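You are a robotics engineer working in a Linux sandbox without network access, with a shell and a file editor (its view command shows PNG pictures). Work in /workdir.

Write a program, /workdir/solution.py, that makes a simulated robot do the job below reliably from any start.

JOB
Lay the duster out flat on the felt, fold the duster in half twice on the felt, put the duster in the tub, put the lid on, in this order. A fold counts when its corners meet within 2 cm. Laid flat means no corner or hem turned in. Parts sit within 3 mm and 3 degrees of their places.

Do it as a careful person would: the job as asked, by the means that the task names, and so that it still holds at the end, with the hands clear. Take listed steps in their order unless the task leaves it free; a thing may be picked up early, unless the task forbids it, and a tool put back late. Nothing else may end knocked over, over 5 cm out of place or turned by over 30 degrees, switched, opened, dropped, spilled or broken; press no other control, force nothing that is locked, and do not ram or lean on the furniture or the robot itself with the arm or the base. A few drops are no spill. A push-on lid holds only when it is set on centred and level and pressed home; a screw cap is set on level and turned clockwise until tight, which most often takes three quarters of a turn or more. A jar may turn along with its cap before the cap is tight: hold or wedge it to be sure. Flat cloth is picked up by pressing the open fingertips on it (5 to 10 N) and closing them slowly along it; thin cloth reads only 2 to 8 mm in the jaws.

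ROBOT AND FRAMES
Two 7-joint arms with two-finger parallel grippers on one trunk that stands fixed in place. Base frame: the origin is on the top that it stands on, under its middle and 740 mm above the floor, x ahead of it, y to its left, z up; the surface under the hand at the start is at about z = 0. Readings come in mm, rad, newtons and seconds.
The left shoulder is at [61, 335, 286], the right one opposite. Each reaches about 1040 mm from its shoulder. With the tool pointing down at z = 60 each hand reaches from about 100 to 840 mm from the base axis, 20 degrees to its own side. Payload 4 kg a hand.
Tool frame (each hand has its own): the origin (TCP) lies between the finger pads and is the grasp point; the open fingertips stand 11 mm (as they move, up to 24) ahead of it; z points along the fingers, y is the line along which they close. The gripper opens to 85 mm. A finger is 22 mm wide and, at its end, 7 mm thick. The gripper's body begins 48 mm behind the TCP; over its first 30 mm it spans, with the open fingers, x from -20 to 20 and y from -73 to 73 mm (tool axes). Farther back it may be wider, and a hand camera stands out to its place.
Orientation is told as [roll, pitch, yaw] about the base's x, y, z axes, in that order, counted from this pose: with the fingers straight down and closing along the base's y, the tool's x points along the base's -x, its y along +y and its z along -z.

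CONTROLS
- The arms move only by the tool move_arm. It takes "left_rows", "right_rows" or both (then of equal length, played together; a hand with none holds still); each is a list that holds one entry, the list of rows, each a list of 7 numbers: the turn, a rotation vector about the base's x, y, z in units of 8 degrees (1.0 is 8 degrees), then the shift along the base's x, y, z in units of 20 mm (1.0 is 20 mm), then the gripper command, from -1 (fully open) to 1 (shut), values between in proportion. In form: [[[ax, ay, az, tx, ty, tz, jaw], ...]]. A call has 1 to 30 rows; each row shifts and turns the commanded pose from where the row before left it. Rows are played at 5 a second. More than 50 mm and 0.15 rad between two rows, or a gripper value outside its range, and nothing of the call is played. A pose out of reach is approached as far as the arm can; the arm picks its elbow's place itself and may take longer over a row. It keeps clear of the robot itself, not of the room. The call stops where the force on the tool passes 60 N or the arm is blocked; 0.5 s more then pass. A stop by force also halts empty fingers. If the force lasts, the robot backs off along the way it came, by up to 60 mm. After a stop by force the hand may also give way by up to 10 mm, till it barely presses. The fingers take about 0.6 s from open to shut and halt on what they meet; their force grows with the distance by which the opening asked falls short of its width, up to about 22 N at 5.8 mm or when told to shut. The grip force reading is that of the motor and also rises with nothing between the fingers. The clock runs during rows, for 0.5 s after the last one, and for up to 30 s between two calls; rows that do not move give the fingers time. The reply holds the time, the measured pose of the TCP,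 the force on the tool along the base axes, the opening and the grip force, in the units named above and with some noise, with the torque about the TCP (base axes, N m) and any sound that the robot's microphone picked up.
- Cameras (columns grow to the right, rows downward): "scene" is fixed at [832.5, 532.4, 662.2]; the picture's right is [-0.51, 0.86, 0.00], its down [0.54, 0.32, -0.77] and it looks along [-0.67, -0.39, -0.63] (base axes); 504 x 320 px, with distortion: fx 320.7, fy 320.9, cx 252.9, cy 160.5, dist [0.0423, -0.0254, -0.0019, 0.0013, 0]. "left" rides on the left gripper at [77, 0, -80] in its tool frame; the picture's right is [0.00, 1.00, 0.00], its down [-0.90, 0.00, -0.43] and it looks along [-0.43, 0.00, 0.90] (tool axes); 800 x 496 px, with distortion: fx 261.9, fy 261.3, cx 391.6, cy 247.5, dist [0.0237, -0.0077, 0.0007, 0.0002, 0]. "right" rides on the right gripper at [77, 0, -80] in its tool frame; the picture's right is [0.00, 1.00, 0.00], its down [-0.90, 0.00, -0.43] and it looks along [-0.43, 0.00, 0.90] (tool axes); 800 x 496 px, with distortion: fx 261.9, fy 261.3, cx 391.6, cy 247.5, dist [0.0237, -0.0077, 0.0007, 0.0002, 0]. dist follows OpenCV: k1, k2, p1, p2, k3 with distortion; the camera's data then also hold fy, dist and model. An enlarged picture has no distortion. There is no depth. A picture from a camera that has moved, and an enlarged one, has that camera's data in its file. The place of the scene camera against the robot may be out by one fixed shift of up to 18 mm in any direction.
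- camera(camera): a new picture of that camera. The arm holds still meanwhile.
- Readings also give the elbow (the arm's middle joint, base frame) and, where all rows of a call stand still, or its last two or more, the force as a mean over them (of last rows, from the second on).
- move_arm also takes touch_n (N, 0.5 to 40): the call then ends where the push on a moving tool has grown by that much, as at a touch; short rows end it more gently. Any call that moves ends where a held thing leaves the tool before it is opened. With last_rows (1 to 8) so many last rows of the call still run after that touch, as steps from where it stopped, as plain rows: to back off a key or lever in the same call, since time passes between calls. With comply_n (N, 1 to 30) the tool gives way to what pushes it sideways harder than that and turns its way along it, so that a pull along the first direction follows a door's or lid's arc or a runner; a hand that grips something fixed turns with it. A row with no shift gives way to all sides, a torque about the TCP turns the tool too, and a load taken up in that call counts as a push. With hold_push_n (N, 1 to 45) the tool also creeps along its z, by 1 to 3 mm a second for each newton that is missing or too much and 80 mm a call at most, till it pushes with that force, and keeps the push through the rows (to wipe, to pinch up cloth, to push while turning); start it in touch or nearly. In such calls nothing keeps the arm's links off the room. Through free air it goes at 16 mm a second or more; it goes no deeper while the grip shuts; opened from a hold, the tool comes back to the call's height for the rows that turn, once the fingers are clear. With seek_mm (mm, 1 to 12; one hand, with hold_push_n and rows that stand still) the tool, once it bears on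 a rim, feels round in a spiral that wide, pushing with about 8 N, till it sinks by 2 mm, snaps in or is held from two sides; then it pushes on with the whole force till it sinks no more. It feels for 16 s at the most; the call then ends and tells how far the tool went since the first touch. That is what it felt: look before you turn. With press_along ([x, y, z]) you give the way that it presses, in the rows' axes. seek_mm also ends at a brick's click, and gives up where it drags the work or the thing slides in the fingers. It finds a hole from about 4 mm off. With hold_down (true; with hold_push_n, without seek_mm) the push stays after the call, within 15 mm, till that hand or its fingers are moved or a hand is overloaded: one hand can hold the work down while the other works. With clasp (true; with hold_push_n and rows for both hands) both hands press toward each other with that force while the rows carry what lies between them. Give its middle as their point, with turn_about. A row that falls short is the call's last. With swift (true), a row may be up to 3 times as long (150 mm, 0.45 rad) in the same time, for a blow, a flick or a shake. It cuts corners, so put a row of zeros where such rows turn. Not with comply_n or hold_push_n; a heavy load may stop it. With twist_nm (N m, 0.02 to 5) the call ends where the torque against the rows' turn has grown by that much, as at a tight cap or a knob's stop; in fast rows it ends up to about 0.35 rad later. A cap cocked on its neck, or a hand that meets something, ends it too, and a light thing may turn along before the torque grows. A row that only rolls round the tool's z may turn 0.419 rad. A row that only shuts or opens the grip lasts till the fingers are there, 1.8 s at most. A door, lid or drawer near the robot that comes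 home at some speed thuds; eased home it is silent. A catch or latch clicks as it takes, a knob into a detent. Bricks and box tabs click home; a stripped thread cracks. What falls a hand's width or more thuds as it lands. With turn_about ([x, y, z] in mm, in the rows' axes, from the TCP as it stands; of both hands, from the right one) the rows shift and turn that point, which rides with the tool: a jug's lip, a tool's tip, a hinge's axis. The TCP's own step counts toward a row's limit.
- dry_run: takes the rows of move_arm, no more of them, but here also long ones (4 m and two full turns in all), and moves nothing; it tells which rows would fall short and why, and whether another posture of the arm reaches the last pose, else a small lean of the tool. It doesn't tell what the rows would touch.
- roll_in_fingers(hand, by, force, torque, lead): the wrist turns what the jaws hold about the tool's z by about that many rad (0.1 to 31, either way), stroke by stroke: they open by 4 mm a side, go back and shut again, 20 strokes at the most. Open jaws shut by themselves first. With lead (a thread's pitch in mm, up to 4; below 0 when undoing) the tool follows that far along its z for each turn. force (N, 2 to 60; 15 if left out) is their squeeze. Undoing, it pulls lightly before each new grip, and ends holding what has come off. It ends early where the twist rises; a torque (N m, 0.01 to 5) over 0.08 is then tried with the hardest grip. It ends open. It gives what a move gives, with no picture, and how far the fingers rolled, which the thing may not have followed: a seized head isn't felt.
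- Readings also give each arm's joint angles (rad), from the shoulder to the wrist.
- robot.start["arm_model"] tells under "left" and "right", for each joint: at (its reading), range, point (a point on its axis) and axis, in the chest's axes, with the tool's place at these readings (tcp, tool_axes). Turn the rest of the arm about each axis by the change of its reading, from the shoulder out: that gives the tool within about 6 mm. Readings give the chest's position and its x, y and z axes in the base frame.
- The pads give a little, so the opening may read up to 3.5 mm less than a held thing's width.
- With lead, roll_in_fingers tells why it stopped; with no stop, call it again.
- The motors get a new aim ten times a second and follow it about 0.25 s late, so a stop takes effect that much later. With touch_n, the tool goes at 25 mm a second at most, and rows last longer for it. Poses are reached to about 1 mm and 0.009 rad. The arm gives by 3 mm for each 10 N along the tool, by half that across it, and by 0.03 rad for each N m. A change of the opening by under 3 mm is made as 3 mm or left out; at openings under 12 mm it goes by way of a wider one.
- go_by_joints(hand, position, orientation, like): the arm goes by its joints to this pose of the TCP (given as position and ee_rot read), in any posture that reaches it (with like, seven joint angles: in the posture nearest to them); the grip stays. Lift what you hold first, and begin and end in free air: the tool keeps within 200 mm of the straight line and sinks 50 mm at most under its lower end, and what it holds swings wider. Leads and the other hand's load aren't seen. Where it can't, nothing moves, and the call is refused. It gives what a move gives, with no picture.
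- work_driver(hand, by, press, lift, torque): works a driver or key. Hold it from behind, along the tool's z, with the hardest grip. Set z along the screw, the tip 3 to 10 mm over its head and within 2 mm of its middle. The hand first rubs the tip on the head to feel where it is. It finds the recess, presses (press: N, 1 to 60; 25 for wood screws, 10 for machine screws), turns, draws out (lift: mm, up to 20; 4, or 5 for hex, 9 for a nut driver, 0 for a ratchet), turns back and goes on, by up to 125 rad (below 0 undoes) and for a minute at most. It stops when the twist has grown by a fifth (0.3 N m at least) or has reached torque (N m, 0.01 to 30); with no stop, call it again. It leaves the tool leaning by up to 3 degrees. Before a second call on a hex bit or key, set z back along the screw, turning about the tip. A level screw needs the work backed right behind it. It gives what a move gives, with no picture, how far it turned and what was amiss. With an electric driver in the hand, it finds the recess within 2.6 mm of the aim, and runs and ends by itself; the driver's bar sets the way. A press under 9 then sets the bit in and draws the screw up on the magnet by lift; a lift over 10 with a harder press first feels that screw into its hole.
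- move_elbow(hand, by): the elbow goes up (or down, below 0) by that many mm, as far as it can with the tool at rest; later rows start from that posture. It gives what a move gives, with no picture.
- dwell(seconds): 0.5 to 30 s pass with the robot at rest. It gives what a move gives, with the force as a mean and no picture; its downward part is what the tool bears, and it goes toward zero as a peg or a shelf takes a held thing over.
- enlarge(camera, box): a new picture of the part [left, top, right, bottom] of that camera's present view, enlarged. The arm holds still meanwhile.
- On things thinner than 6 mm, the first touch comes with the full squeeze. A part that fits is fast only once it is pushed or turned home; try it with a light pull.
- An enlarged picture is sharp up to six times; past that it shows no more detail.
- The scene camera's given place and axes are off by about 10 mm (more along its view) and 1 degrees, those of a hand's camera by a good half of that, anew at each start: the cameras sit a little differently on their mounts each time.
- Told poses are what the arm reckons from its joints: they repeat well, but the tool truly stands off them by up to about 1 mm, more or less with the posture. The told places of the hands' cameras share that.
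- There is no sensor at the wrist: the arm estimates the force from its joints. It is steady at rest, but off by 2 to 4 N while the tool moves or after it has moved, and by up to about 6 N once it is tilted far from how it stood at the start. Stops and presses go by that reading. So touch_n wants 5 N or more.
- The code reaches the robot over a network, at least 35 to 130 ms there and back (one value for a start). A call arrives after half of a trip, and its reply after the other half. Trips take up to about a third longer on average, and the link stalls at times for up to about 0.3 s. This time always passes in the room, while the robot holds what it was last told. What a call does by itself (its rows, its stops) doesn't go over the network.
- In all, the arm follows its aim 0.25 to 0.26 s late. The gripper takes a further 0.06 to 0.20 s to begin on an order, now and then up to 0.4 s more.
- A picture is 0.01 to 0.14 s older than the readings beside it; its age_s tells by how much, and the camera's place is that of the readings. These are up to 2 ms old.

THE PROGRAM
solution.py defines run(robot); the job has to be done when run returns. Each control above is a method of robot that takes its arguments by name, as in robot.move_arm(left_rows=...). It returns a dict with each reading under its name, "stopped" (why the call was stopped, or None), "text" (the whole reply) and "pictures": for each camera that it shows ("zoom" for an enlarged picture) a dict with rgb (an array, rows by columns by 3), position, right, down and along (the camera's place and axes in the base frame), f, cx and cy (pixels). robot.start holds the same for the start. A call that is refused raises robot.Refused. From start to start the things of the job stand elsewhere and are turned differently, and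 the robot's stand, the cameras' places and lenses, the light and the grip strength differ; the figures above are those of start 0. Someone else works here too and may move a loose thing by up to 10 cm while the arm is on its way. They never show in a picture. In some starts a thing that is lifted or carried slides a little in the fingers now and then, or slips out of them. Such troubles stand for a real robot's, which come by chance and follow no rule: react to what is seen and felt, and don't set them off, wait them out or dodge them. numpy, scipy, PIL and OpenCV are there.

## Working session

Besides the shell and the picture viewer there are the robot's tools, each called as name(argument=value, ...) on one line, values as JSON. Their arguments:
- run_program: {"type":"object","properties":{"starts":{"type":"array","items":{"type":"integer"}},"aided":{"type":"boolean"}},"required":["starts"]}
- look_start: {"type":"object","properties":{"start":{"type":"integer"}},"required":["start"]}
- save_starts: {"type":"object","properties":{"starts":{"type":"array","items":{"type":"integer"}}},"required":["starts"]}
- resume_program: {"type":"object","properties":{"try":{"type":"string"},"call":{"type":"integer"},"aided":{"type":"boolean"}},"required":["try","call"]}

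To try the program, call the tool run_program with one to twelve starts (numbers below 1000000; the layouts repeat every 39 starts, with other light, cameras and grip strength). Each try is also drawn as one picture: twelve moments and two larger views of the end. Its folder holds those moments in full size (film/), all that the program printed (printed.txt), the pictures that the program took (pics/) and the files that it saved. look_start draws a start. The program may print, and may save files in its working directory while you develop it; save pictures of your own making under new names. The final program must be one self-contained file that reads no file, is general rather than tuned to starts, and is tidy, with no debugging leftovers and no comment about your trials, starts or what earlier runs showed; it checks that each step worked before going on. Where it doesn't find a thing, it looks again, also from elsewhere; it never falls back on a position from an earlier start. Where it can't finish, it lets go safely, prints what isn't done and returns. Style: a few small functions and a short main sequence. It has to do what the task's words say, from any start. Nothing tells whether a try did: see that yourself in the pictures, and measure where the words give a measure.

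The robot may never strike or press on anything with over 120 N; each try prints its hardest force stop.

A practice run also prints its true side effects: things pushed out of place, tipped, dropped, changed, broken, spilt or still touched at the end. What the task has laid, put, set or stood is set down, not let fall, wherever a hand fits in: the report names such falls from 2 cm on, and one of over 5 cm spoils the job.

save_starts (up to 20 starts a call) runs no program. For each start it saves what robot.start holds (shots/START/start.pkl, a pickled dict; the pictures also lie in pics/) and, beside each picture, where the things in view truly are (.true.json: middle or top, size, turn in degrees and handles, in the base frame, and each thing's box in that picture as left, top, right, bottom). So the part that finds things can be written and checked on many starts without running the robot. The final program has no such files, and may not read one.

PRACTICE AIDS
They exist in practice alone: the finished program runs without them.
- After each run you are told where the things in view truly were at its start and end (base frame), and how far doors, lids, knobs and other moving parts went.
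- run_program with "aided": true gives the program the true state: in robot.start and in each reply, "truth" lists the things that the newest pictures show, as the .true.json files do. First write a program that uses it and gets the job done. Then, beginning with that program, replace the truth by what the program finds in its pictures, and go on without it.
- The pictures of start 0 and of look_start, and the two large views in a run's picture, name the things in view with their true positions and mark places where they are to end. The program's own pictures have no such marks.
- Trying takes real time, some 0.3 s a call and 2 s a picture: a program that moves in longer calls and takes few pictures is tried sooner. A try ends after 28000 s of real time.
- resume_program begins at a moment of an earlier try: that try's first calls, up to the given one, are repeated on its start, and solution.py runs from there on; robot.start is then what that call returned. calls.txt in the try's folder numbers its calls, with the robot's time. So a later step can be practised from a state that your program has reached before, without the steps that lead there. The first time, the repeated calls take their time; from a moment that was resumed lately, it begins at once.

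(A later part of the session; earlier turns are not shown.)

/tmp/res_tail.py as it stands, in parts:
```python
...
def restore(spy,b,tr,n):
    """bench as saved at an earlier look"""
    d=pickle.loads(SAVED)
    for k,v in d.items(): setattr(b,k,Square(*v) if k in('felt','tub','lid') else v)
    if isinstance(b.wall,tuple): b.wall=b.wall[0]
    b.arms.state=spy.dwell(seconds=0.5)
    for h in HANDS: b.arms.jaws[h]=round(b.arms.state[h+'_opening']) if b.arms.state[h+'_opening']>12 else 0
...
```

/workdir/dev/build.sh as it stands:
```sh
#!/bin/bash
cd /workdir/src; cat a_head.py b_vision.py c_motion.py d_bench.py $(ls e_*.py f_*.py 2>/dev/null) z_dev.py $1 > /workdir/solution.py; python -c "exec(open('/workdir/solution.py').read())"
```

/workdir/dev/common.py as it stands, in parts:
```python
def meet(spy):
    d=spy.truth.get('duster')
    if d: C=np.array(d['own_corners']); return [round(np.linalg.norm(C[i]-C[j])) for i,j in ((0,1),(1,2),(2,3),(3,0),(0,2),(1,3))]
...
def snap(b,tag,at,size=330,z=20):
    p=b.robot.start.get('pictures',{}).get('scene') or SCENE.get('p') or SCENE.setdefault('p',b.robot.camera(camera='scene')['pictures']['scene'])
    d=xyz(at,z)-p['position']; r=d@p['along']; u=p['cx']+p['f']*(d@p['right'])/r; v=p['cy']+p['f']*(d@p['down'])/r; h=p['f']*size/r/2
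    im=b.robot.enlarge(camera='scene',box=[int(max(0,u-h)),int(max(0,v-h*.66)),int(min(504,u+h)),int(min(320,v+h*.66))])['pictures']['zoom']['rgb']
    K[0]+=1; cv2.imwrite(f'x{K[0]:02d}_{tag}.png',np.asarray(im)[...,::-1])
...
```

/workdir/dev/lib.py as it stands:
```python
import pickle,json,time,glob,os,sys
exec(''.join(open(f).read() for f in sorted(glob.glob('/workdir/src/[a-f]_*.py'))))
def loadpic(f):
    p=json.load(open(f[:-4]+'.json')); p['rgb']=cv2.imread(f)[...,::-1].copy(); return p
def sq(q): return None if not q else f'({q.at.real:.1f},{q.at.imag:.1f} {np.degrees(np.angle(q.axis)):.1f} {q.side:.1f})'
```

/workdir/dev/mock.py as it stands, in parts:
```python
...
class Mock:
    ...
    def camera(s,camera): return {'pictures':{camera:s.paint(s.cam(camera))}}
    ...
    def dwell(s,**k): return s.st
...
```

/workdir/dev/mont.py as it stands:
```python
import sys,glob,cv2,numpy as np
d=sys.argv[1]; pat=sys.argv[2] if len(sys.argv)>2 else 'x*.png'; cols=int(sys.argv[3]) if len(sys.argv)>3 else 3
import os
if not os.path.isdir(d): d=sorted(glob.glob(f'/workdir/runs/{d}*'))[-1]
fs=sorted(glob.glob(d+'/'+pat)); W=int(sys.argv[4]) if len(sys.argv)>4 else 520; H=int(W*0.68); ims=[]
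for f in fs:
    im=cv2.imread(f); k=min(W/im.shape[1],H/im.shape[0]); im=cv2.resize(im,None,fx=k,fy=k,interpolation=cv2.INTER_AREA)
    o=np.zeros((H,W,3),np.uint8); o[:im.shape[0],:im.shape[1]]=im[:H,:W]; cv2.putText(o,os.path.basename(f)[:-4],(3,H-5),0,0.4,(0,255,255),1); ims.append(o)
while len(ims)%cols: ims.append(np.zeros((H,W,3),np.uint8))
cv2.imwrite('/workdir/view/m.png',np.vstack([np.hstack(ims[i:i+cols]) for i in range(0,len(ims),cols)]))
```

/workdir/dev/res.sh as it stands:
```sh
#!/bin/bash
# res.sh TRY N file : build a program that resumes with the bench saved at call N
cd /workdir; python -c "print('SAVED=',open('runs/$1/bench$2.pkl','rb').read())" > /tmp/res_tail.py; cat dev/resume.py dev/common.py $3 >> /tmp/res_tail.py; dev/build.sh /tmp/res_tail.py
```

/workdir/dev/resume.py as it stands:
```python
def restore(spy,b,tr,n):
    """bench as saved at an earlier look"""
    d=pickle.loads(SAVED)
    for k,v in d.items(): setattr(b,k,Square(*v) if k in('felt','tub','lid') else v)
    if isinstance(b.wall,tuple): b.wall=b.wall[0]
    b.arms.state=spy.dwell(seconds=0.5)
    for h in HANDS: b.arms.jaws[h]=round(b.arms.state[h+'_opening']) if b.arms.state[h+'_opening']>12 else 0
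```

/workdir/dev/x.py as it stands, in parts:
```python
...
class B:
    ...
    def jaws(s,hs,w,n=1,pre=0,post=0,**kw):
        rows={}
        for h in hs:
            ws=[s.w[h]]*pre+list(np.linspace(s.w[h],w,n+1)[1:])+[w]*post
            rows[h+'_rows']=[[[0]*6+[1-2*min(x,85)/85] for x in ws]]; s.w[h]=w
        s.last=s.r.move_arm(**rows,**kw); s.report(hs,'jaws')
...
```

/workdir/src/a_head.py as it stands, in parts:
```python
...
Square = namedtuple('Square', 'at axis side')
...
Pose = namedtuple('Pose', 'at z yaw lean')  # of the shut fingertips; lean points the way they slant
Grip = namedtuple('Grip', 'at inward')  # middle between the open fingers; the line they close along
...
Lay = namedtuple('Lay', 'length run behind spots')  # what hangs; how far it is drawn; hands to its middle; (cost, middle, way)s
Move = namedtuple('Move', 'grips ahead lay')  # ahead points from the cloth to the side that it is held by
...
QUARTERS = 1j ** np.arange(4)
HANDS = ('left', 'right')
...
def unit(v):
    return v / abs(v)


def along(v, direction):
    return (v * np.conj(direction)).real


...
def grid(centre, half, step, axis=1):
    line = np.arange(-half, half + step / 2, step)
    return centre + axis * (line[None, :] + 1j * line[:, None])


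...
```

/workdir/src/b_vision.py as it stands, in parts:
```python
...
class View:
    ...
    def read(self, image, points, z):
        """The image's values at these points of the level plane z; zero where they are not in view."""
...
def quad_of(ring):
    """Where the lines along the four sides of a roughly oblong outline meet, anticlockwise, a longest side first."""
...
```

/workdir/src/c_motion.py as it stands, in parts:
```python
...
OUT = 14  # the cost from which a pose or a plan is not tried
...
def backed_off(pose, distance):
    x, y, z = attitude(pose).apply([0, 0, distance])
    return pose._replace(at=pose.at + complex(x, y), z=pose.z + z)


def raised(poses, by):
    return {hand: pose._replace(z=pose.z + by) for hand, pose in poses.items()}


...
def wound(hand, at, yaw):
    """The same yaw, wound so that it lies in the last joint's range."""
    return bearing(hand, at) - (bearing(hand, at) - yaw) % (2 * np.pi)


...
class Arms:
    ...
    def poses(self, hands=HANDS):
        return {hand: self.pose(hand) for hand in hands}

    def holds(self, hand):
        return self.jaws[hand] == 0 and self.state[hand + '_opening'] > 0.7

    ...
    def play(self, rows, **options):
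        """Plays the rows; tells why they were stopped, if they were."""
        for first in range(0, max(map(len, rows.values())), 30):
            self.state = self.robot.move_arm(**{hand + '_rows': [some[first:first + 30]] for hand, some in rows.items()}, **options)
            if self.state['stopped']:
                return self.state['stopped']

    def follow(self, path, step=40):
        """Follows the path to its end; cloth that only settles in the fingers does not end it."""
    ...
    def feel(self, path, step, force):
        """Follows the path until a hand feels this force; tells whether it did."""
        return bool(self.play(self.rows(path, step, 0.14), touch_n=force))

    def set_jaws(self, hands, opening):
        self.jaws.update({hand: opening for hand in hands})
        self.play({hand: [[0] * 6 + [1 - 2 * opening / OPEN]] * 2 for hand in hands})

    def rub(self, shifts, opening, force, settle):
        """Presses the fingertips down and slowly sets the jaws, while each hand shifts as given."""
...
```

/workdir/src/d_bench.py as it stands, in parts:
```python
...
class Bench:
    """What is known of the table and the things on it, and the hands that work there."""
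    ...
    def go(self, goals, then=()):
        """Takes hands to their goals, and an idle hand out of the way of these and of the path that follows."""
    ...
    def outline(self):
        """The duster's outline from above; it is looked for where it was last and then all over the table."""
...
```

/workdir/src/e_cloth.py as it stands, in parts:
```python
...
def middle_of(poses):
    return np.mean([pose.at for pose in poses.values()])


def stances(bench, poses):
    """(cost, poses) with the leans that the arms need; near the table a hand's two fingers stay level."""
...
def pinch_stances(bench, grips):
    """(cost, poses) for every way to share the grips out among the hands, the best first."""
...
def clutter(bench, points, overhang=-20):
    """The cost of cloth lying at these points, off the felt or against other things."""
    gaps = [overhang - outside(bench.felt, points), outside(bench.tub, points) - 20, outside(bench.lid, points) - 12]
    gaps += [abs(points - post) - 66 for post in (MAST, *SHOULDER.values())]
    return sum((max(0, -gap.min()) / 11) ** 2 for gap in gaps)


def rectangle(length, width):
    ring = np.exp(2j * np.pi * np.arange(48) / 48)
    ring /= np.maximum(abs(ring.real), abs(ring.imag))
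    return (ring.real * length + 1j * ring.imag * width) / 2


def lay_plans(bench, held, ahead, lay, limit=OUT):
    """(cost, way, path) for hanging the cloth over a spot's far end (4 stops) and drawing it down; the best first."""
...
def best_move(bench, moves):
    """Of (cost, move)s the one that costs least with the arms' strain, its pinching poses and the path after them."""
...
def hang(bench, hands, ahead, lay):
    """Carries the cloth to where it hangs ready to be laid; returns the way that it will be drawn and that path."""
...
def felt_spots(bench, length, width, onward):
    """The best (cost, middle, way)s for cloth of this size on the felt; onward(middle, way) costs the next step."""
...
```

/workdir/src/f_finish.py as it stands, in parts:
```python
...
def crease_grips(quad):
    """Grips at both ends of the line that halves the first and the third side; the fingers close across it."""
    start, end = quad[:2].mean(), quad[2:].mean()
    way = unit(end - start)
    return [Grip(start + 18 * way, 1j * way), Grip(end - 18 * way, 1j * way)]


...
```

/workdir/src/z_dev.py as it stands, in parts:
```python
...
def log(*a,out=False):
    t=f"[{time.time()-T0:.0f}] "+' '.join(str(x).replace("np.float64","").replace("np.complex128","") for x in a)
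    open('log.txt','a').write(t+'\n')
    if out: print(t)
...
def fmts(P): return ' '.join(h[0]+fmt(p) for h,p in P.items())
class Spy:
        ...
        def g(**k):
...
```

View /workdir/view/m.png

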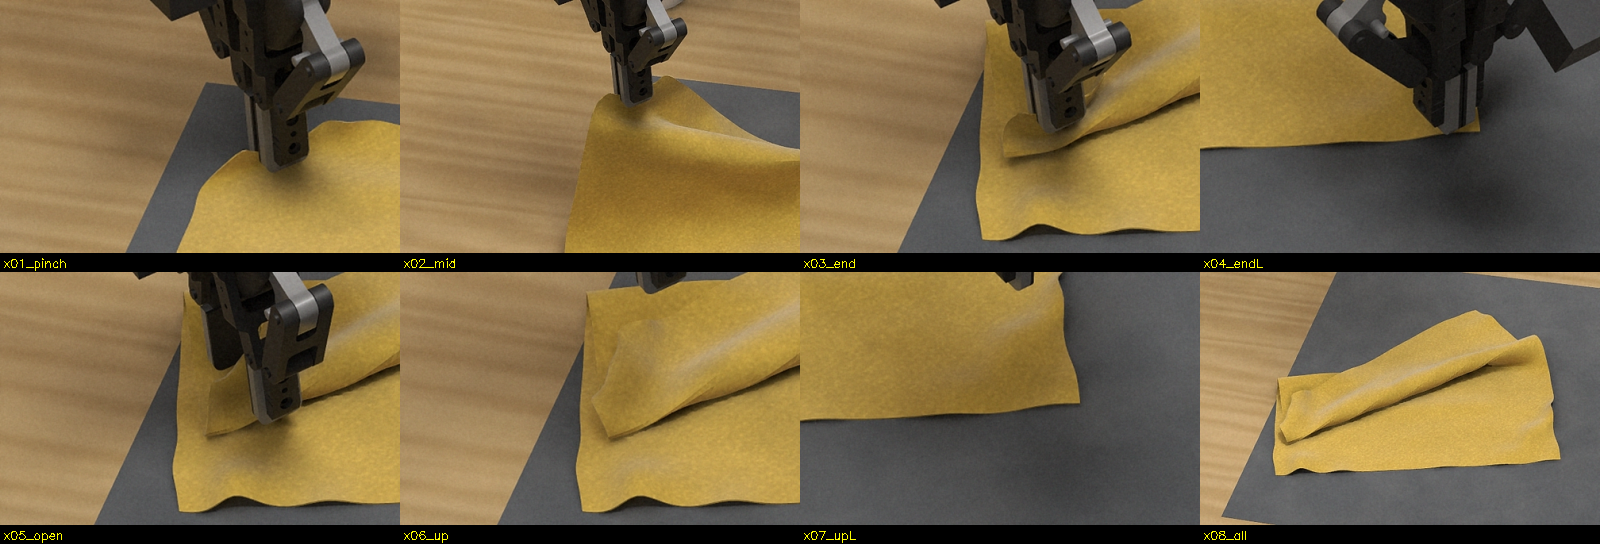

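```bash
cd /workdir; cat >> dev/common.py <<'E'
def tc(b): return np.array(b.robot.truth['duster']['own_corners'])
E
cat > dev/e7.py <<'E'
def press_stances(b,points,way):
    found=[]
    for hands,turns in product(permutations(HANDS),product(QUARTERS,repeat=2)):
        found.append(stances(b,{h:Pose(p,0,wound(h,p,np.angle(way*t)),0j) for h,p,t in zip(hands,points,turns)}))
    return sorted(found,key=cost_of)
def test(spy,b):
    restore(spy,b,0,0); ring=b.outline(); A=b.arms; c=ring.mean(); O=22-28j
    log(meet(spy),out=True); snap(b,'start',c+O,450,0)
    for k in range(4):
        C=tc(b)@[1,1j,0]; a,bb=np.roll(C,-k)[:2]; way=unit(bb-a)
        pts=[p+unit(c-p)*26 for p in (a,bb)]
        cost,P=press_stances(b,pts,way)[0]; log(k,round(cost,1),fmts(P),out=True)
        if cost>OUT: continue
        A.jaws.update(left=0,right=0); b.go({h:backed_off(p,60) for h,p in P.items()})
        A.follow([{h:backed_off(p,16) for h,p in P.items()}],20); A.feel([{h:backed_off(p,0) for h,p in P.items()}],5,6)
        m=middle_of(P); rows={h:[[0,0,0,(s*unit(p.at-m)).real/20,(s*unit(p.at-m)).imag/20,0,1] for s in [0.1,-0.1]*2+[1.5]*8+[0,0]] for h,p in P.items()}
        A.play(rows,hold_push_n=F); snap(b,f'p{k}',c+O,450,0); log(' pulled',meet(spy),A.state['left_contact_force'],out=True)
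        A.follow([raised(A.poses(),60)],25); spy.camera(camera='scene'); log(' free',meet(spy),spy.truth['duster']['lies_open'],out=True)
    ring=b.outline(); snap(b,'end',c+O,450,0)
E
(cat dev/e7.py; echo "F=6") > /tmp/e.py; dev/res.sh 025_start2 92 /tmp/e.py
```

```text
(no output)
```

resume_program(try="025_start2", call=92, aided=true)

```text
start 2: the program ran to its end; ended at 261 s after 49 calls; force stops 0; side effects: none; picture: runs/036_start2/film.png
truly, at the start (base frame, mm): duster middle [199.0, 77.0, 17.0], its own corners [[311.0, 62.0, 5.0], [261.0, -10.0, 6.0], [125.0, 131.0, 1.0], [252.0, 153.0, 4.0]], 29% lying open; felt top [474.0, 276.0, 0.0], turned 45.0 degrees; duster tub top [768.0, 477.0, 4.0], turned 46.0 degrees; tub middle [768.0, 477.0, 25.0], turned 46.0 degrees; tub lid middle [545.0, 630.0, 17.0], turned -54.0 degrees
truly, at the end (base frame, mm): duster middle [420.0, 274.0, 1.0], its own corners [[425.0, 69.0, 1.0], [216.0, 274.0, 3.0], [417.0, 482.0, 1.0], [625.0, 281.0, 1.0]], 98% lying open; felt top [474.0, 276.0, 0.0], turned 45.0 degrees; duster tub top [768.0, 477.0, 4.0], turned 46.0 degrees; tub middle [768.0, 477.0, 25.0], turned 46.0 degrees; tub lid middle [545.0, 630.0, 17.0], turned -54.0 degrees
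[4] [286, 297, 286, 285, 411, 405]
[5] 0 1.2 r(419,102,0 y-224 l0) l(239,275,0 y-224 l21)
[32]  pulled [296, 295, 286, 290, 416, 409] [0.4, -2.1, 5.0]
[35]  free [291, 297, 286, 289, 414, 408] 0.99
[35] 1 0.0 r(237,272,0 y-224 l0) l(417,459,0 y-224 l0)
[50]  pulled [293, 301, 286, 288, 414, 411] [-3.9, -4.8, 6.8]
[55]  free [292, 294, 289, 287, 412, 409] 0.99
[55] 2 0.8 l(410,456,0 y-44 l0) r(591,282,0 y-134 l21)
[78]  pulled [291, 285, 297, 289, 415, 406] [3.9, -2.8, 4.6]
[80]  free [291, 290, 291, 287, 411, 408] 0.98
[80] 3 0.0 l(597,277,0 y-134 l0) r(422,97,0 y-134 l0)
[94]  pulled [291, 290, 294, 301, 417, 414] [-4.1, -2.9, 6.1]
[97]  free [293, 289, 289, 291, 413, 409] 0.98
[101] end t 260.3 calls 49 [(0.97), (0.98)]
```

```bash
cd /workdir; python dev/mont.py 036 'x*.png' 3 500
```

```text
(no output)
```

View /workdir/view/m.png

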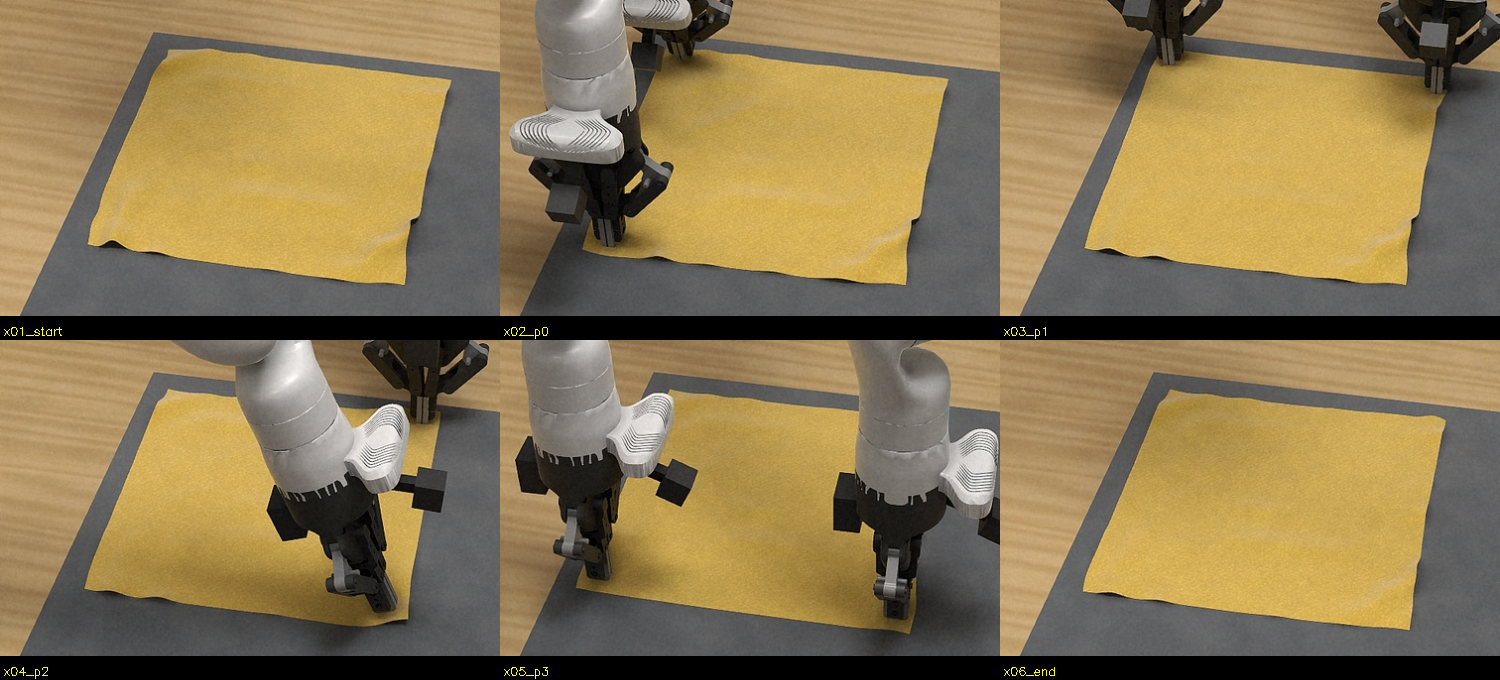

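```bash
cd /workdir; cat > dev/e8.py <<'E'
def fold_x(b,ring,grips_list,spots,PR,tag):
    A=b.arms; O=22-28j
    lay=Lay(147,PR['run'],75,spots)
    moves=[(0,Move([g._replace(at=g.at-G[0].inward*s*PR['bias']) for g in G],G[0].inward*s,lay)) for G in grips_list for s in (1,-1)]
    if PR.get('want') is not None: moves=[m for m in moves if PR['want'](m[1])]
    move,P,path=best_move(b,moves); W=PR['w']
    C=tc(b)@[1,1j,0]; top=along(C-move.grips[0].at,move.ahead)<0
    A.jaws.update(left=W,right=W); b.go({h:backed_off(p,70) for h,p in P.items()},path)
    A.follow([{h:backed_off(p,22) for h,p in P.items()}],20); A.feel([{h:backed_off(p,1) for h,p in P.items()}],5,8)
    def st(t,way,pic=None):
        if pic: snap(b,tag+t,*pic)
        else: spy_cam(b)
        C=tc(b); Z=C@[1,1j,0]; Q=(Z-Z.mean())/way
        log(tag,t,' '.join(f"{'T' if top[i] else 'B'}{NAME[i]}({Q[i].real:.0f},{Q[i].imag:.0f},z{C[i,2]:.0f})" for i in sorted(range(4),key=lambda i:(not top[i],NAME[i]))),'meet',meet(b.robot)[:4],max(meet(b.robot)),[A.state[h+'_opening'] for h in HANDS],out=True)
    st('before',move.ahead)
    A.rub({h:0 for h in P},PR['shut'],PR['F'],6); st('pinched',move.ahead)
    way,path=hang(b,list(P),move.ahead,lay); st('hang',way,(middle_of(A.poses())+O,400,110))
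    end={h:p._replace(z=PR['z']) for h,p in path[-2].items()}
    A.follow(path[:-2]+[end],20); st('taut',way)
    A.set_jaws(HANDS,30); A.follow([raised(A.poses(),70)],25); ring=b.outline(); st('free',way,(ring.mean()+O,300,10))
    for i in range(4): NAME[i]='o' if top[i] else 'i'
    return way,ring
def spy_cam(b): b.robot.camera(camera='scene')
NAME=['']*4
def open_grips(q,way):
    if along(q[:2].mean()-q.mean(),way)>0: q=np.roll(q,2)
    w=1j*unit(q[1]-q[0]); m=q[:2].mean(); depth=along(q[2:].mean()-m,w)
    return [Grip(m+18*w,1j*w),Grip(m+(depth-18)*w,1j*w)]
def test(spy,b):
    restore(spy,b,0,0); ring=b.outline(); half=148.5
    def refold(middle, way):
        return pinch_stances(b, [Grip(middle + side * 58 * way, 1j * way) for side in (1, -1)])[0][0] / 2
    def facing_tub(middle, way):
        return abs(np.angle((b.tub.at - middle) / way)) * 2
    quad=quad_of(ring)
    way,ring=fold_x(b,ring,[crease_grips(quad),crease_grips(np.roll(quad,1))],felt_spots(b,half,297,refold),P1,'A')
    way,ring=fold_x(b,ring,[open_grips(quad_of(ring),way)],felt_spots(b,half,half,facing_tub),P2,'B')
E
sed -i 's/return self.jaws\[hand\] == 0 and/return self.jaws[hand] < 8 and/' src/c_motion.py
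ls runs/036_start2/*.pkl; (cat dev/e8.py; echo "P1=dict(run=225,bias=3,w=46,shut=0,F=7,z=10); P2=dict(run=225,bias=7,w=48,shut=5,F=9,z=12)") > /tmp/e.py; tail -3 runs/036_start2/calls.txt
```

```text
runs/036_start2/bench4.pkl
runs/036_start2/bench48.pkl
runs/036_start2/rec.pkl
139 260.3 s move_arm
140 260.4 s enlarge
141 260.7 s enlarge
```

```bash
cd /workdir; dev/res.sh 036_start2 48 /tmp/e.py
```

```text
(no output)
```

resume_program(try="036_start2", call=140, aided=true)

```text
start 2: the program ran to its end; ended at 301 s after 23 calls; force stops 0; side effects: none; picture: runs/037_start2/film.png
truly, at the start (base frame, mm): duster middle [199.0, 77.0, 17.0], its own corners [[311.0, 62.0, 5.0], [261.0, -10.0, 6.0], [125.0, 131.0, 1.0], [252.0, 153.0, 4.0]], 29% lying open; felt top [474.0, 276.0, 0.0], turned 45.0 degrees; duster tub top [768.0, 477.0, 4.0], turned 46.0 degrees; tub middle [768.0, 477.0, 25.0], turned 46.0 degrees; tub lid middle [545.0, 630.0, 17.0], turned -54.0 degrees
truly, at the end (base frame, mm): duster middle [507.0, 286.0, 3.0], its own corners [[440.0, 142.0, 1.0], [435.0, 143.0, 3.0], [436.0, 436.0, 1.0], [452.0, 435.0, 1.0]], 51% lying open; felt top [474.0, 276.0, 0.0], turned 45.0 degrees; duster tub top [768.0, 477.0, 4.0], turned 46.0 degrees; tub middle [768.0, 477.0, 25.0], turned 46.0 degrees; tub lid middle [545.0, 630.0, 17.0], turned -54.0 degrees
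[85] A before T(-147,-142,z3) T(-144,147,z1) B(145,-148,z1) B(146,143,z1) meet [293, 289, 289, 291] 413 [46.4, 46.0]
[94] A pinched T(-130,-143,z2) T(-127,150,z1) B(128,-150,z1) B(130,144,z1) meet [258, 293, 257, 294] 394 [2.0, 2.0]
[102] A hang T(-2,-145,z57) T(-6,146,z55) B(-2,-144,z54) B(11,143,z61) meet [3, 291, 18, 287] 291 [2.0, 2.0]
[113] A taut T(-7,-146,z3) T(-4,147,z2) B(-2,-147,z1) B(12,146,z1) meet [5, 293, 16, 293] 294 [2.0, 2.0]
[121] A free T(-7,-146,z3) T(-4,147,z1) B(-2,-147,z1) B(12,146,z1) meet [5, 293, 16, 293] 294 [85.1, 29.9]
[121] EXC Hitch('the duster lies out of reach') [('test', 1079), ('fold_x', 1048), ('best_move', 988), ('best_move', 721)]
[121] end t 300.1 calls 23 [(0.98), (0.49)]
```

```bash
cd /workdir; python dev/mont.py 037 'x*.png' 4 400
```

```text
(no output)
```

View /workdir/view/m.png

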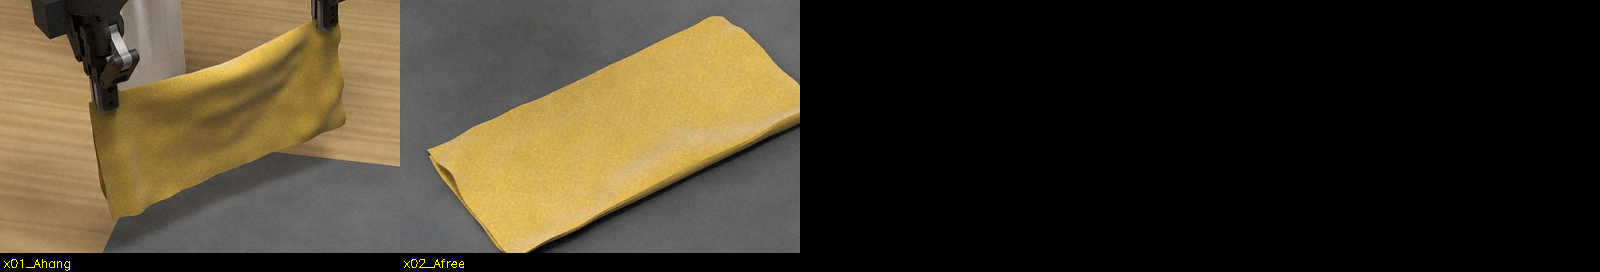

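```bash
cd /workdir; cat > dev/e9.py <<'E'
def press_stances(b,points,way):
    found=[]
    for hands,turns in product(permutations(HANDS),product(QUARTERS,repeat=2)):
        found.append(stances(b,{h:Pose(p,0,wound(h,p,np.angle(way*t)),0j) for h,p,t in zip(hands,points,turns)}))
    return sorted(found,key=cost_of)
def test(spy,b):
    restore(spy,b,0,0); ring=b.outline(); A=b.arms; c=ring.mean(); O=22-28j
    log(meet(spy),out=True)
    for k,hold,F,n in ((3,20,8,8),(2,0,16,12),(2,25,16,10)):
        C=tc(b)@[1,1j,0]; a,bb=np.roll(C,-k)[:2]; way=unit(bb-a)
        pts=[p+unit(c-p)*22 for p in (a,bb)]
        cost,P=press_stances(b,pts,way)[0]
        A.jaws.update(left=0,right=0); b.go({h:backed_off(p,60) for h,p in P.items()})
        A.follow([{h:backed_off(p,16) for h,p in P.items()}],20); A.feel([{h:backed_off(p,0) for h,p in P.items()}],5,6)
        m=middle_of(P); rows={h:[[0,0,0,(s*unit(p.at-m)).real/20,(s*unit(p.at-m)).imag/20,0,1] for s in [0.1,-0.1]*2+[1.5]*n+[0,0]] for h,p in P.items()}
        A.play(rows,hold_push_n=F); spy.camera(camera='scene'); log(k,' pulled',meet(spy),A.state['left_contact_force'],out=True)
        if hold: A.state=spy.dwell(seconds=hold)
        A.follow([raised(A.poses(),60)],25); snap(b,f'p{k}',C[3]*0.8+c*0.2+O,260,0); log(' free',meet(spy),spy.truth['duster']['lies_open'],out=True)
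E
dev/res.sh 036_start2 48 dev/e9.py
```

```text
(no output)
```

resume_program(try="036_start2", call=140, aided=true)

```text
start 2: the program ran to its end; ended at 319 s after 27 calls; force stops 0; side effects: none; picture: runs/038_start2/film.png
truly, at the start (base frame, mm): duster middle [199.0, 77.0, 17.0], its own corners [[311.0, 62.0, 5.0], [261.0, -10.0, 6.0], [125.0, 131.0, 1.0], [252.0, 153.0, 4.0]], 29% lying open; felt top [474.0, 276.0, 0.0], turned 45.0 degrees; duster tub top [768.0, 477.0, 4.0], turned 46.0 degrees; tub middle [768.0, 477.0, 25.0], turned 46.0 degrees; tub lid middle [545.0, 630.0, 17.0], turned -54.0 degrees
truly, at the end (base frame, mm): duster middle [435.0, 273.0, 1.0], its own corners [[433.0, 69.0, 1.0], [230.0, 280.0, 2.0], [440.0, 483.0, 1.0], [639.0, 271.0, 2.0]], 99% lying open; felt top [474.0, 276.0, 0.0], turned 45.0 degrees; duster tub top [768.0, 477.0, 4.0], turned 46.0 degrees; tub middle [768.0, 477.0, 25.0], turned 46.0 degrees; tub lid middle [545.0, 630.0, 17.0], turned -54.0 degrees
[3] [293, 289, 289, 291, 413, 409]
[21] 3  pulled [291, 289, 291, 302, 416, 414] [-3.5, -4.9, 7.9]
[63]  free [292, 289, 291, 291, 414, 408] 0.98
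[84] 2  pulled [293, 287, 297, 290, 420, 405] [7.6, -8.2, 15.8]
[87] EXC Hitch('the left hand did not get there: None') [('test', 1060), ('follow', 411)]
[87] end t 318.7 calls 27 [(0.98)]
```

```bash
cd /workdir; python dev/mont.py 038 'x*.png' 3 500
```

```text
(no output)
```

View /workdir/view/m.png

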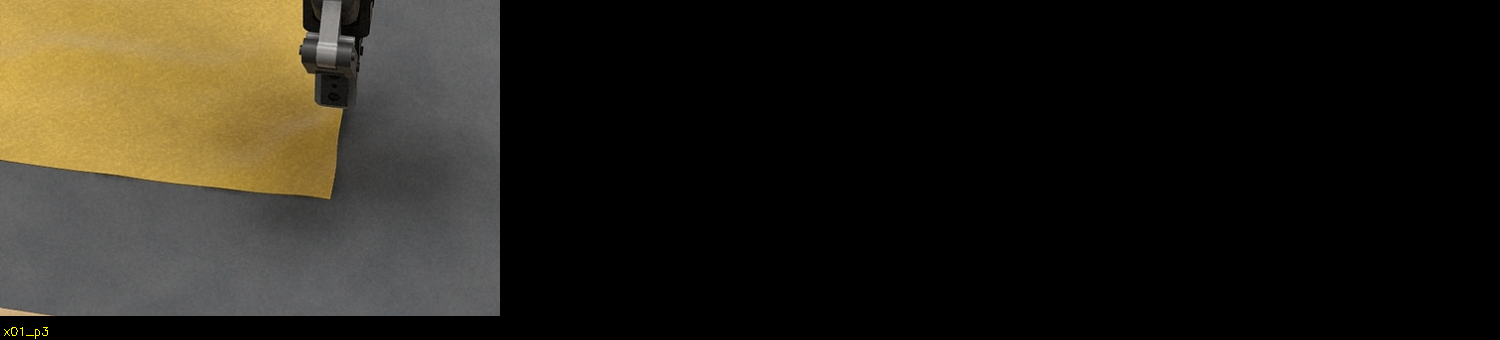

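```bash
cd /workdir; cat >> dev/lib.py <<'E'
def load(tr,n=None):
    f=sorted(glob.glob(f'/workdir/runs/{tr}*/bench{n or "*"}.pkl'),key=lambda f:int(f.split('bench')[-1][:-4]))[-1]
    d=pickle.load(open(f,'rb')); R=pickle.load(open(os.path.dirname(f)+'/rec.pkl','rb'))
    class Rb: start={}
    b=Bench(Rb())
    for k,v in d.items(): setattr(b,k,Square(*v) if k in('felt','tub','lid') else v)
    if isinstance(b.wall,tuple): b.wall=b.wall[0]
    return b,R
def fmt(p): return f'({p.at.real:.0f},{p.at.imag:.0f},{p.z:.0f} y{np.degrees(p.yaw):.0f} l{np.degrees(abs(p.lean)):.0f})'
def fmts(P): return ' '.join(h[0]+fmt(p) for h,p in P.items())
E
cat > /tmp/t1.py <<'E'
exec(open('/workdir/dev/lib.py').read())
b,R=load('037'); ring=R[0]['ring']; quad=quad_of(ring); half=148.5
def refold(middle, way):
    return pinch_stances(b, [Grip(middle + side * 58 * way, 1j * way) for side in (1, -1)])[0][0] / 2
t=time.time(); S=felt_spots(b,half,297,refold); print(time.time()-t)
for c,m,w in S: print(round(c,1),np.round((m-b.felt.at)/b.felt.axis),round(np.degrees(np.angle(w/b.felt.axis))),round(refold(m,w),1))
lay=Lay(147,225,75,S)
for G in (crease_grips(quad),crease_grips(np.roll(quad,1))):
  for cost,P in pinch_stances(b,G)[:2]:
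    for s in (1,-1):
        L=lay_plans(b,P,G[0].inward*s,lay,100)
        print(round(cost,1),fmts(P),s,[(round(c,1),round(np.degrees(np.angle(w/b.felt.axis)))) for c,w,p in L[:3]])
E
python /tmp/t1.py; grep move runs/037*/log.txt
```

```text
4.726454734802246
0.0 -12j 60 0.0
0.0 (-12+12j) -105 0.0
0.0 (12+0j) -45 0.0
0.1 (-25-37j) -120 0.0
0.1 (25+37j) 60 0.0
0.2 (-25+49j) 60 0.1
0.2 (-25+25j) 150 0.1
0.2 (-37-0j) -30 0.2
0.4 (37+0j) 135 0.2
0.4 (-25-25j) 90 0.4
0.4 (-25+49j) 90 0.3
0.5 (25+49j) -105 0.4
1.4 (-12-50j) -90 1.3
1.9 (25+12j) 165 1.9
1.9 (25+12j) -15 1.9
2.7 (37-50j) 75 1.8
0.0 r(331,179,0 y-133 l0) l(508,366,0 y-133 l0) 1 [(np.float64(0.6), 90), (np.float64(0.7), 90), (np.float64(1.7), 150)]
0.0 r(331,179,0 y-133 l0) l(508,366,0 y-133 l0) -1 [(np.float64(0.5), -45), (np.float64(0.9), -30), (np.float64(1.5), -90)]
0.4 r(331,179,0 y-133 l0) l(514,373,0 y-313 l14) 1 [(np.float64(1.5), 150), (np.float64(1.7), 90), (np.float64(2.2), 135)]
0.4 r(331,179,0 y-133 l0) l(514,373,0 y-313 l14) -1 [(np.float64(0.8), -45), (np.float64(1.1), -30), (np.float64(94.4), -105)]
0.1 l(322,365,0 y-224 l7) r(513,184,0 y-224 l0) 1 [(np.float64(0.8), -30), (np.float64(2.4), -45)]
0.1 l(322,365,0 y-224 l7) r(513,184,0 y-224 l0) -1 [(np.float64(1.4), 150), (np.float64(2.7), 135), (np.float64(32.7), -120)]
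0.1 l(322,365,0 y-224 l7) r(513,184,0 y-44 l0) 1 [(np.float64(0.5), -45), (np.float64(0.7), -30), (np.float64(92.4), -105)]
0.1 l(322,365,0 y-224 l7) r(513,184,0 y-44 l0) -1 [(np.float64(1.4), 150), (np.float64(2.2), 90), (np.float64(2.2), 135)]
[77]   move doubt 0.0 r(329,181,0 y-133 l0) l(506,368,0 y-133 l0) -> r(558,156,2 y-90 l0) l(556,414,2 y-90 l0) 0.3s
[121] EXC Hitch('the duster lies out of reach') [('test', 1079), ('fold_x', 1048), ('best_move', 988), ('best_move', 721)]
```

```bash
cd /workdir; cat > /tmp/t1.py <<'E'
exec(open('/workdir/dev/lib.py').read())
exec(open('/workdir/dev/e8.py').read())
b,R=load('037'); ring=R[1]['ring']; quad=quad_of(ring); half=148.5; print(np.round(quad))
def facing_tub(middle, way):
    return abs(np.angle((b.tub.at - middle) / way)) * 2
S=felt_spots(b,half,half,facing_tub)
for c,m,w in S: print(round(c,1),np.round((m-b.felt.at)/b.felt.axis),round(np.degrees(np.angle(w/b.felt.axis))),end='; ')
lay=Lay(147,225,75,S); G=open_grips(quad,1); print(G)
for cost,P in pinch_stances(b,G)[:3]:
    for s in (1,-1):
        L=lay_plans(b,P,G[0].inward*s,lay,300)
        print(round(cost,1),fmts(P),s,[(round(c,1),round(np.degrees(np.angle(w/b.felt.axis)))) for c,w,p in L[:3]])
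E
python /tmp/t1.py
```

```text
[431.+438.j 434.+138.j 580.+138.j 579.+432.j]
0.0 (31-62j) 0; 0.0 (-62-62j) 0; 0.0 (-31+0j) -15; 0.3 (-93+93j) -15; 0.3 (93-93j) 0; 0.7 (-0+62j) 0; 0.8 (62-31j) -30; 0.8 (-124-31j) 0; 0.8 (93-31j) 15; 1.2 (-62+0j) -45; 1.2 (-0-31j) -45; 1.4 (-93-31j) 30; 1.4 (62-93j) -30; 1.5 (93+62j) 15; 1.5 -62j 45; 1.6 (-62-62j) -45; [Grip(at=np.complex128(450.4428256886978+287.8606791718279j), inward=np.complex128(-0.011341070838430825+0.9999356879881015j)), Grip(at=np.complex128(561.2652791938433+289.11760530296675j), inward=np.complex128(-0.011341070838430825+0.9999356879881015j))]
0.3 r(459,288,0 y1 l17) l(559,289,0 y-179 l3) 1 [(np.float64(55.5), 30), (np.float64(99.2), 0), (np.float64(124.6), 0)]
0.3 r(459,288,0 y1 l17) l(559,289,0 y-179 l3) -1 [(np.float64(81.6), -45), (np.float64(90.9), -45), (np.float64(147.7), -15)]
2.6 r(459,288,0 y-179 l17) l(559,289,0 y-179 l3) 1 [(np.float64(55.5), 30), (np.float64(99.2), 0), (np.float64(124.6), 0)]
2.6 r(459,288,0 y-179 l17) l(559,289,0 y-179 l3) -1 [(np.float64(37.6), -15), (np.float64(37.7), 0), (np.float64(38.6), -45)]
46.8 r(459,288,0 y1 l17) l(570,289,0 y-359 l17) 1 [(np.float64(198.6), -15), (np.float64(199.1), 0), (np.float64(245.3), -15)]
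46.8 r(459,288,0 y1 l17) l(570,289,0 y-359 l17) -1 [(np.float64(113.9), -45), (np.float64(126.4), -45), (np.float64(148.6), -30)]
```

```bash
cd /workdir; python - <<'E'
p='dev/e8.py'; s=open(p).read()
i=s.index('def test(')
s=s[:i]+'''def two_hands(b,at,way,apart):
    return pinch_stances(b,[Grip(at+side*apart/2*1j*way,way) for side in (1,-1)])[0][0]
def spots2(b):
    def onward(middle,way):
        return max(two_hands(b,middle+way*s,way,110) for s in (70,-150))/2+abs(np.angle((b.tub.at - middle) / way))
    return felt_spots(b,148.5,148.5,onward)
def test(spy,b):
    restore(spy,b,0,0); ring=b.outline(); half=148.5
    def refold(middle, way):
        return max(two_hands(b,middle,1j*way,110),two_hands(b,middle+70*way,way,260))/2
    quad=quad_of(ring)
    if P1: way,ring=fold_x(b,ring,[crease_grips(quad),crease_grips(np.roll(quad,1))],felt_spots(b,half,297,refold),P1,'A')
    else: way=WAY; NAME[:]=NM
    way,ring=fold_x(b,ring,[open_grips(quad_of(ring),way)],spots2(b),P2,'B')
'''
s=s.replace("Lay(147,PR['run'],75,spots)","Lay(147,PR['run'],55,spots)")
open(p,'w').write(s)
E
ls runs/037_start2/*.pkl; tail -2 runs/037_start2/calls.txt
(cat dev/e8.py; echo "P1=None; WAY=1; NM='ioi o'; P2=dict(run=225,bias=7,w=48,shut=5,F=9,z=12); NM=['i','o','o','i']") > /tmp/e.py; dev/res.sh 037_start2 $(ls runs/037_start2/bench*.pkl | sed 's/.*bench//; s/.pkl//' | sort -n | tail -1) /tmp/e.py
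```

```text
runs/037_start2/bench22.pkl
runs/037_start2/bench4.pkl
runs/037_start2/rec.pkl
162 300.2 s enlarge
163 300.5 s enlarge
```

resume_program(try="037_start2", call=163, aided=true)

```text
start 2: the program ran to its end; ended at 304 s after 4 calls; force stops 0; side effects: none; picture: runs/039_start2/film.png
truly, at the start (base frame, mm): duster middle [199.0, 77.0, 17.0], its own corners [[311.0, 62.0, 5.0], [261.0, -10.0, 6.0], [125.0, 131.0, 1.0], [252.0, 153.0, 4.0]], 29% lying open; felt top [474.0, 276.0, 0.0], turned 45.0 degrees; duster tub top [768.0, 477.0, 4.0], turned 46.0 degrees; tub middle [768.0, 477.0, 25.0], turned 46.0 degrees; tub lid middle [545.0, 630.0, 17.0], turned -54.0 degrees
truly, at the end (base frame, mm): duster middle [507.0, 286.0, 3.0], its own corners [[440.0, 142.0, 1.0], [435.0, 143.0, 3.0], [436.0, 436.0, 1.0], [452.0, 435.0, 1.0]], 51% lying open; felt top [474.0, 276.0, 0.0], turned 45.0 degrees; duster tub top [768.0, 477.0, 4.0], turned 46.0 degrees; tub middle [768.0, 477.0, 25.0], turned 46.0 degrees; tub lid middle [545.0, 630.0, 17.0], turned -54.0 degrees
[72] EXC Hitch('the duster lies out of reach') [('test', 1084), ('fold_x', 1048), ('best_move', 988), ('best_move', 721)]
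[72] end t 303.5 calls 4 [(0.49)]
```

```bash
cd /workdir; python dev/mont.py 039 'x*.png' 2 600
```

```text
Traceback (most recent call last):
  File "/workdir/dev/mont.py", line 10, in <module>
    cv2.imwrite('/workdir/view/m.png',np.vstack([np.hstack(ims[i:i+cols]) for i in range(0,len(ims),cols)]))
                                      ~~~~~~~~~^^^^^^^^^^^^^^^^^^^^^^^^^^^^^^^^^^^^^^^^^^^^^^^^^^^^^^^^^^^^
    return _nx.concatenate(arrs, 0, dtype=dtype, casting=casting)
           ~~~~~~~~~~~~~~~^^^^^^^^^^^^^^^^^^^^^^^^^^^^^^^^^^^^^^^
ValueError: need at least one array to concatenate
```

View /workdir/view/m.png

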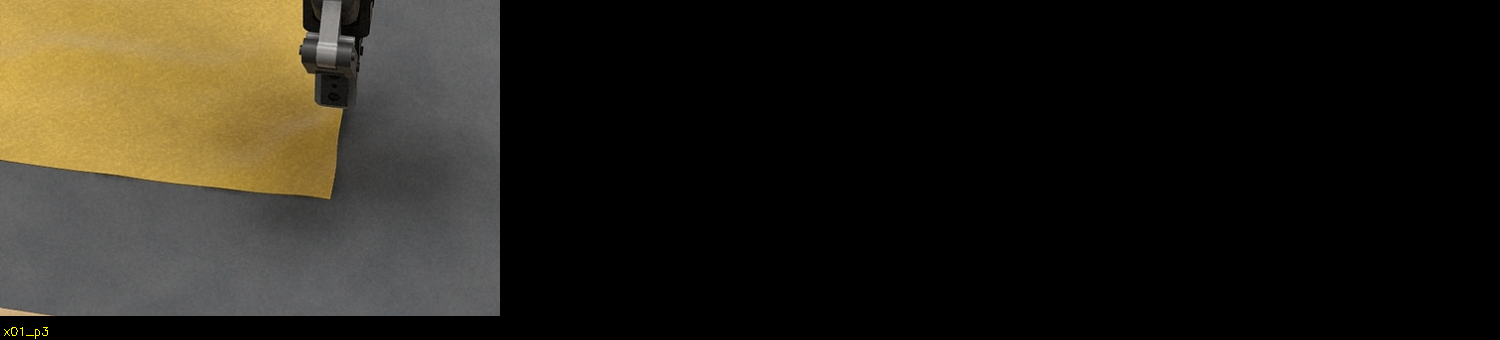

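```bash
cd /workdir; cat > /tmp/t1.py <<'E'
exec(open('/workdir/dev/lib.py').read())
exec(open('/workdir/dev/e8.py').read())
b,R=load('037'); ring=R[1]['ring']; quad=quad_of(ring); half=148.5
G=open_grips(quad,1)
S=[(clutter(b,m+w*rectangle(150,150)),m,w) for w in b.felt.axis*np.exp(2j*np.pi*np.arange(24)/24) for m in grid(b.felt.at,120,40,b.felt.axis).ravel()]
S=[s for s in S if s[0]<1]; print(len(S))
lay=Lay(147,225,55,S)
for cost,P in pinch_stances(b,G)[:2]:
    for s in (1,-1):
        t=time.time();L=lay_plans(b,P,G[0].inward*s,lay,14)
        print(round(cost,1),fmts(P),s,round(time.time()-t,1),len(L),[(round(float(c),1),round(np.degrees(np.angle(w/b.felt.axis))),complex(np.round((middle_of(p[-1])-b.felt.at)/b.felt.axis))) for c,w,p in L[:6]])
E
python /tmp/t1.py
```

```text
688
0.3 r(459,288,0 y1 l17) l(559,289,0 y-179 l3) 1 5.9 6 [(9.8, 75, (94+133j)), (10.2, 75, (-66+133j)), (10.2, 90, (-80+135j)), (11.8, 90, (-80+95j)), (13.2, 75, (54+93j)), (13.9, 75, (-26+93j))]
0.3 r(459,288,0 y1 l17) l(559,289,0 y-179 l3) -1 3.1 17 [(1.7, -120, (-68-88j)), (1.8, -120, (-68-48j)), (2.3, -120, (-68-128j)), (2.5, -120, (13-88j)), (2.6, -120, (-108-88j)), (2.9, -120, (53-128j))]
2.6 r(459,288,0 y-179 l17) l(559,289,0 y-179 l3) 1 2.4 0 []
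2.6 r(459,288,0 y-179 l17) l(559,289,0 y-179 l3) -1 2.6 0 []
```

```bash
cd /workdir; python - <<'E'
p='dev/e8.py'; s=open(p).read()
i=s.index('def spots2('); j=s.index('def test(')
s=s[:i]+'''def spots2(b):
    S=[(clutter(b,m+w*rectangle(170,170))+abs(np.angle((b.tub.at-m)/w))/4,m,w) for w in b.felt.axis*np.exp(2j*np.pi*np.arange(24)/24) for m in grid(b.felt.at,100,50,b.felt.axis).ravel()]
    return sorted([s for s in S if s[0]<1.5],key=cost_of)
'''+s[j:]
open(p,'w').write(s)
E
(cat dev/e8.py; echo "P1=None; WAY=1; P2=dict(run=225,bias=7,w=48,shut=5,F=9,z=12); NM=['i','o','o','i']") > /tmp/e.py; dev/res.sh 037_start2 22 /tmp/e.py
cat > /tmp/t1.py <<'E'
exec(open('/workdir/dev/lib.py').read())
exec(open('/workdir/dev/e8.py').read())
b,R=load('037'); G=open_grips(quad_of(R[1]['ring']),1); lay=Lay(147,225,55,spots2(b))
m,P,path=best_move(b,[(0,Move([g._replace(at=g.at-G[0].inward*s*7) for g in G],G[0].inward*s,lay)) for s in (1,-1)]); print(fmts(P),'->',fmts(path[-1]))
E
python /tmp/t1.py; rm -f view/m.png
```

```text
r(459,295,0 y1 l17) l(559,296,0 y-179 l3) -> r(440,139,2 y15 l24) l(536,165,2 y-165 l4)
```

resume_program(try="037_start2", call=163, aided=true)

```text
start 2: the program ran to its end; ended at 346 s after 23 calls; force stops 0; side effects: none; picture: runs/040_start2/film.png
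truly, at the start (base frame, mm): duster middle [199.0, 77.0, 17.0], its own corners [[311.0, 62.0, 5.0], [261.0, -10.0, 6.0], [125.0, 131.0, 1.0], [252.0, 153.0, 4.0]], 29% lying open; felt top [474.0, 276.0, 0.0], turned 45.0 degrees; duster tub top [768.0, 477.0, 4.0], turned 46.0 degrees; tub middle [768.0, 477.0, 25.0], turned 46.0 degrees; tub lid middle [545.0, 630.0, 17.0], turned -54.0 degrees
truly, at the end (base frame, mm): duster middle [480.0, 198.0, 4.0], its own corners [[410.0, 270.0, 1.0], [397.0, 243.0, 1.0], [390.0, 242.0, 3.0], [399.0, 244.0, 2.0]], 27% lying open; felt top [474.0, 276.0, 0.0], turned 45.0 degrees; duster tub top [768.0, 477.0, 4.0], turned 46.0 degrees; tub middle [768.0, 477.0, 25.0], turned 46.0 degrees; tub lid middle [545.0, 630.0, 17.0], turned -54.0 degrees
[24] B before Ti(-146,13,z1) To(-146,-3,z1) Bi(147,-3,z1) Bo(145,-8,z3) meet [6, 291, 16, 293] 293 [48.4, 48.4]
[38] B pinched Ti(-125,13,z1) To(-123,-0,z2) Bi(126,-5,z1) Bo(123,-8,z3) meet [5, 246, 13, 251] 251 [5.9, 4.8]
[59] B hang Ti(-5,-1,z60) To(-7,-12,z62) Bi(8,14,z35) Bo(4,-1,z52) meet [23, 18, 11, 32] 40 [4.4, 3.5]
[77] B taut Ti(6,-1,z2) To(6,-10,z4) Bi(-18,16,z1) Bo(6,-4,z1) meet [31, 6, 9, 29] 35 [4.8, 4.0]
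[91] B free Ti(6,-2,z2) To(5,-11,z3) Bi(-17,16,z1) Bo(6,-4,z1) meet [30, 7, 9, 28] 34 [85.1, 30.4]
[91] end t 345.3 calls 23 [(0.49), (0.27)]
```

```bash
cd /workdir; python dev/mont.py 040 'x*.png' 2 600
```

```text
(no output)
```

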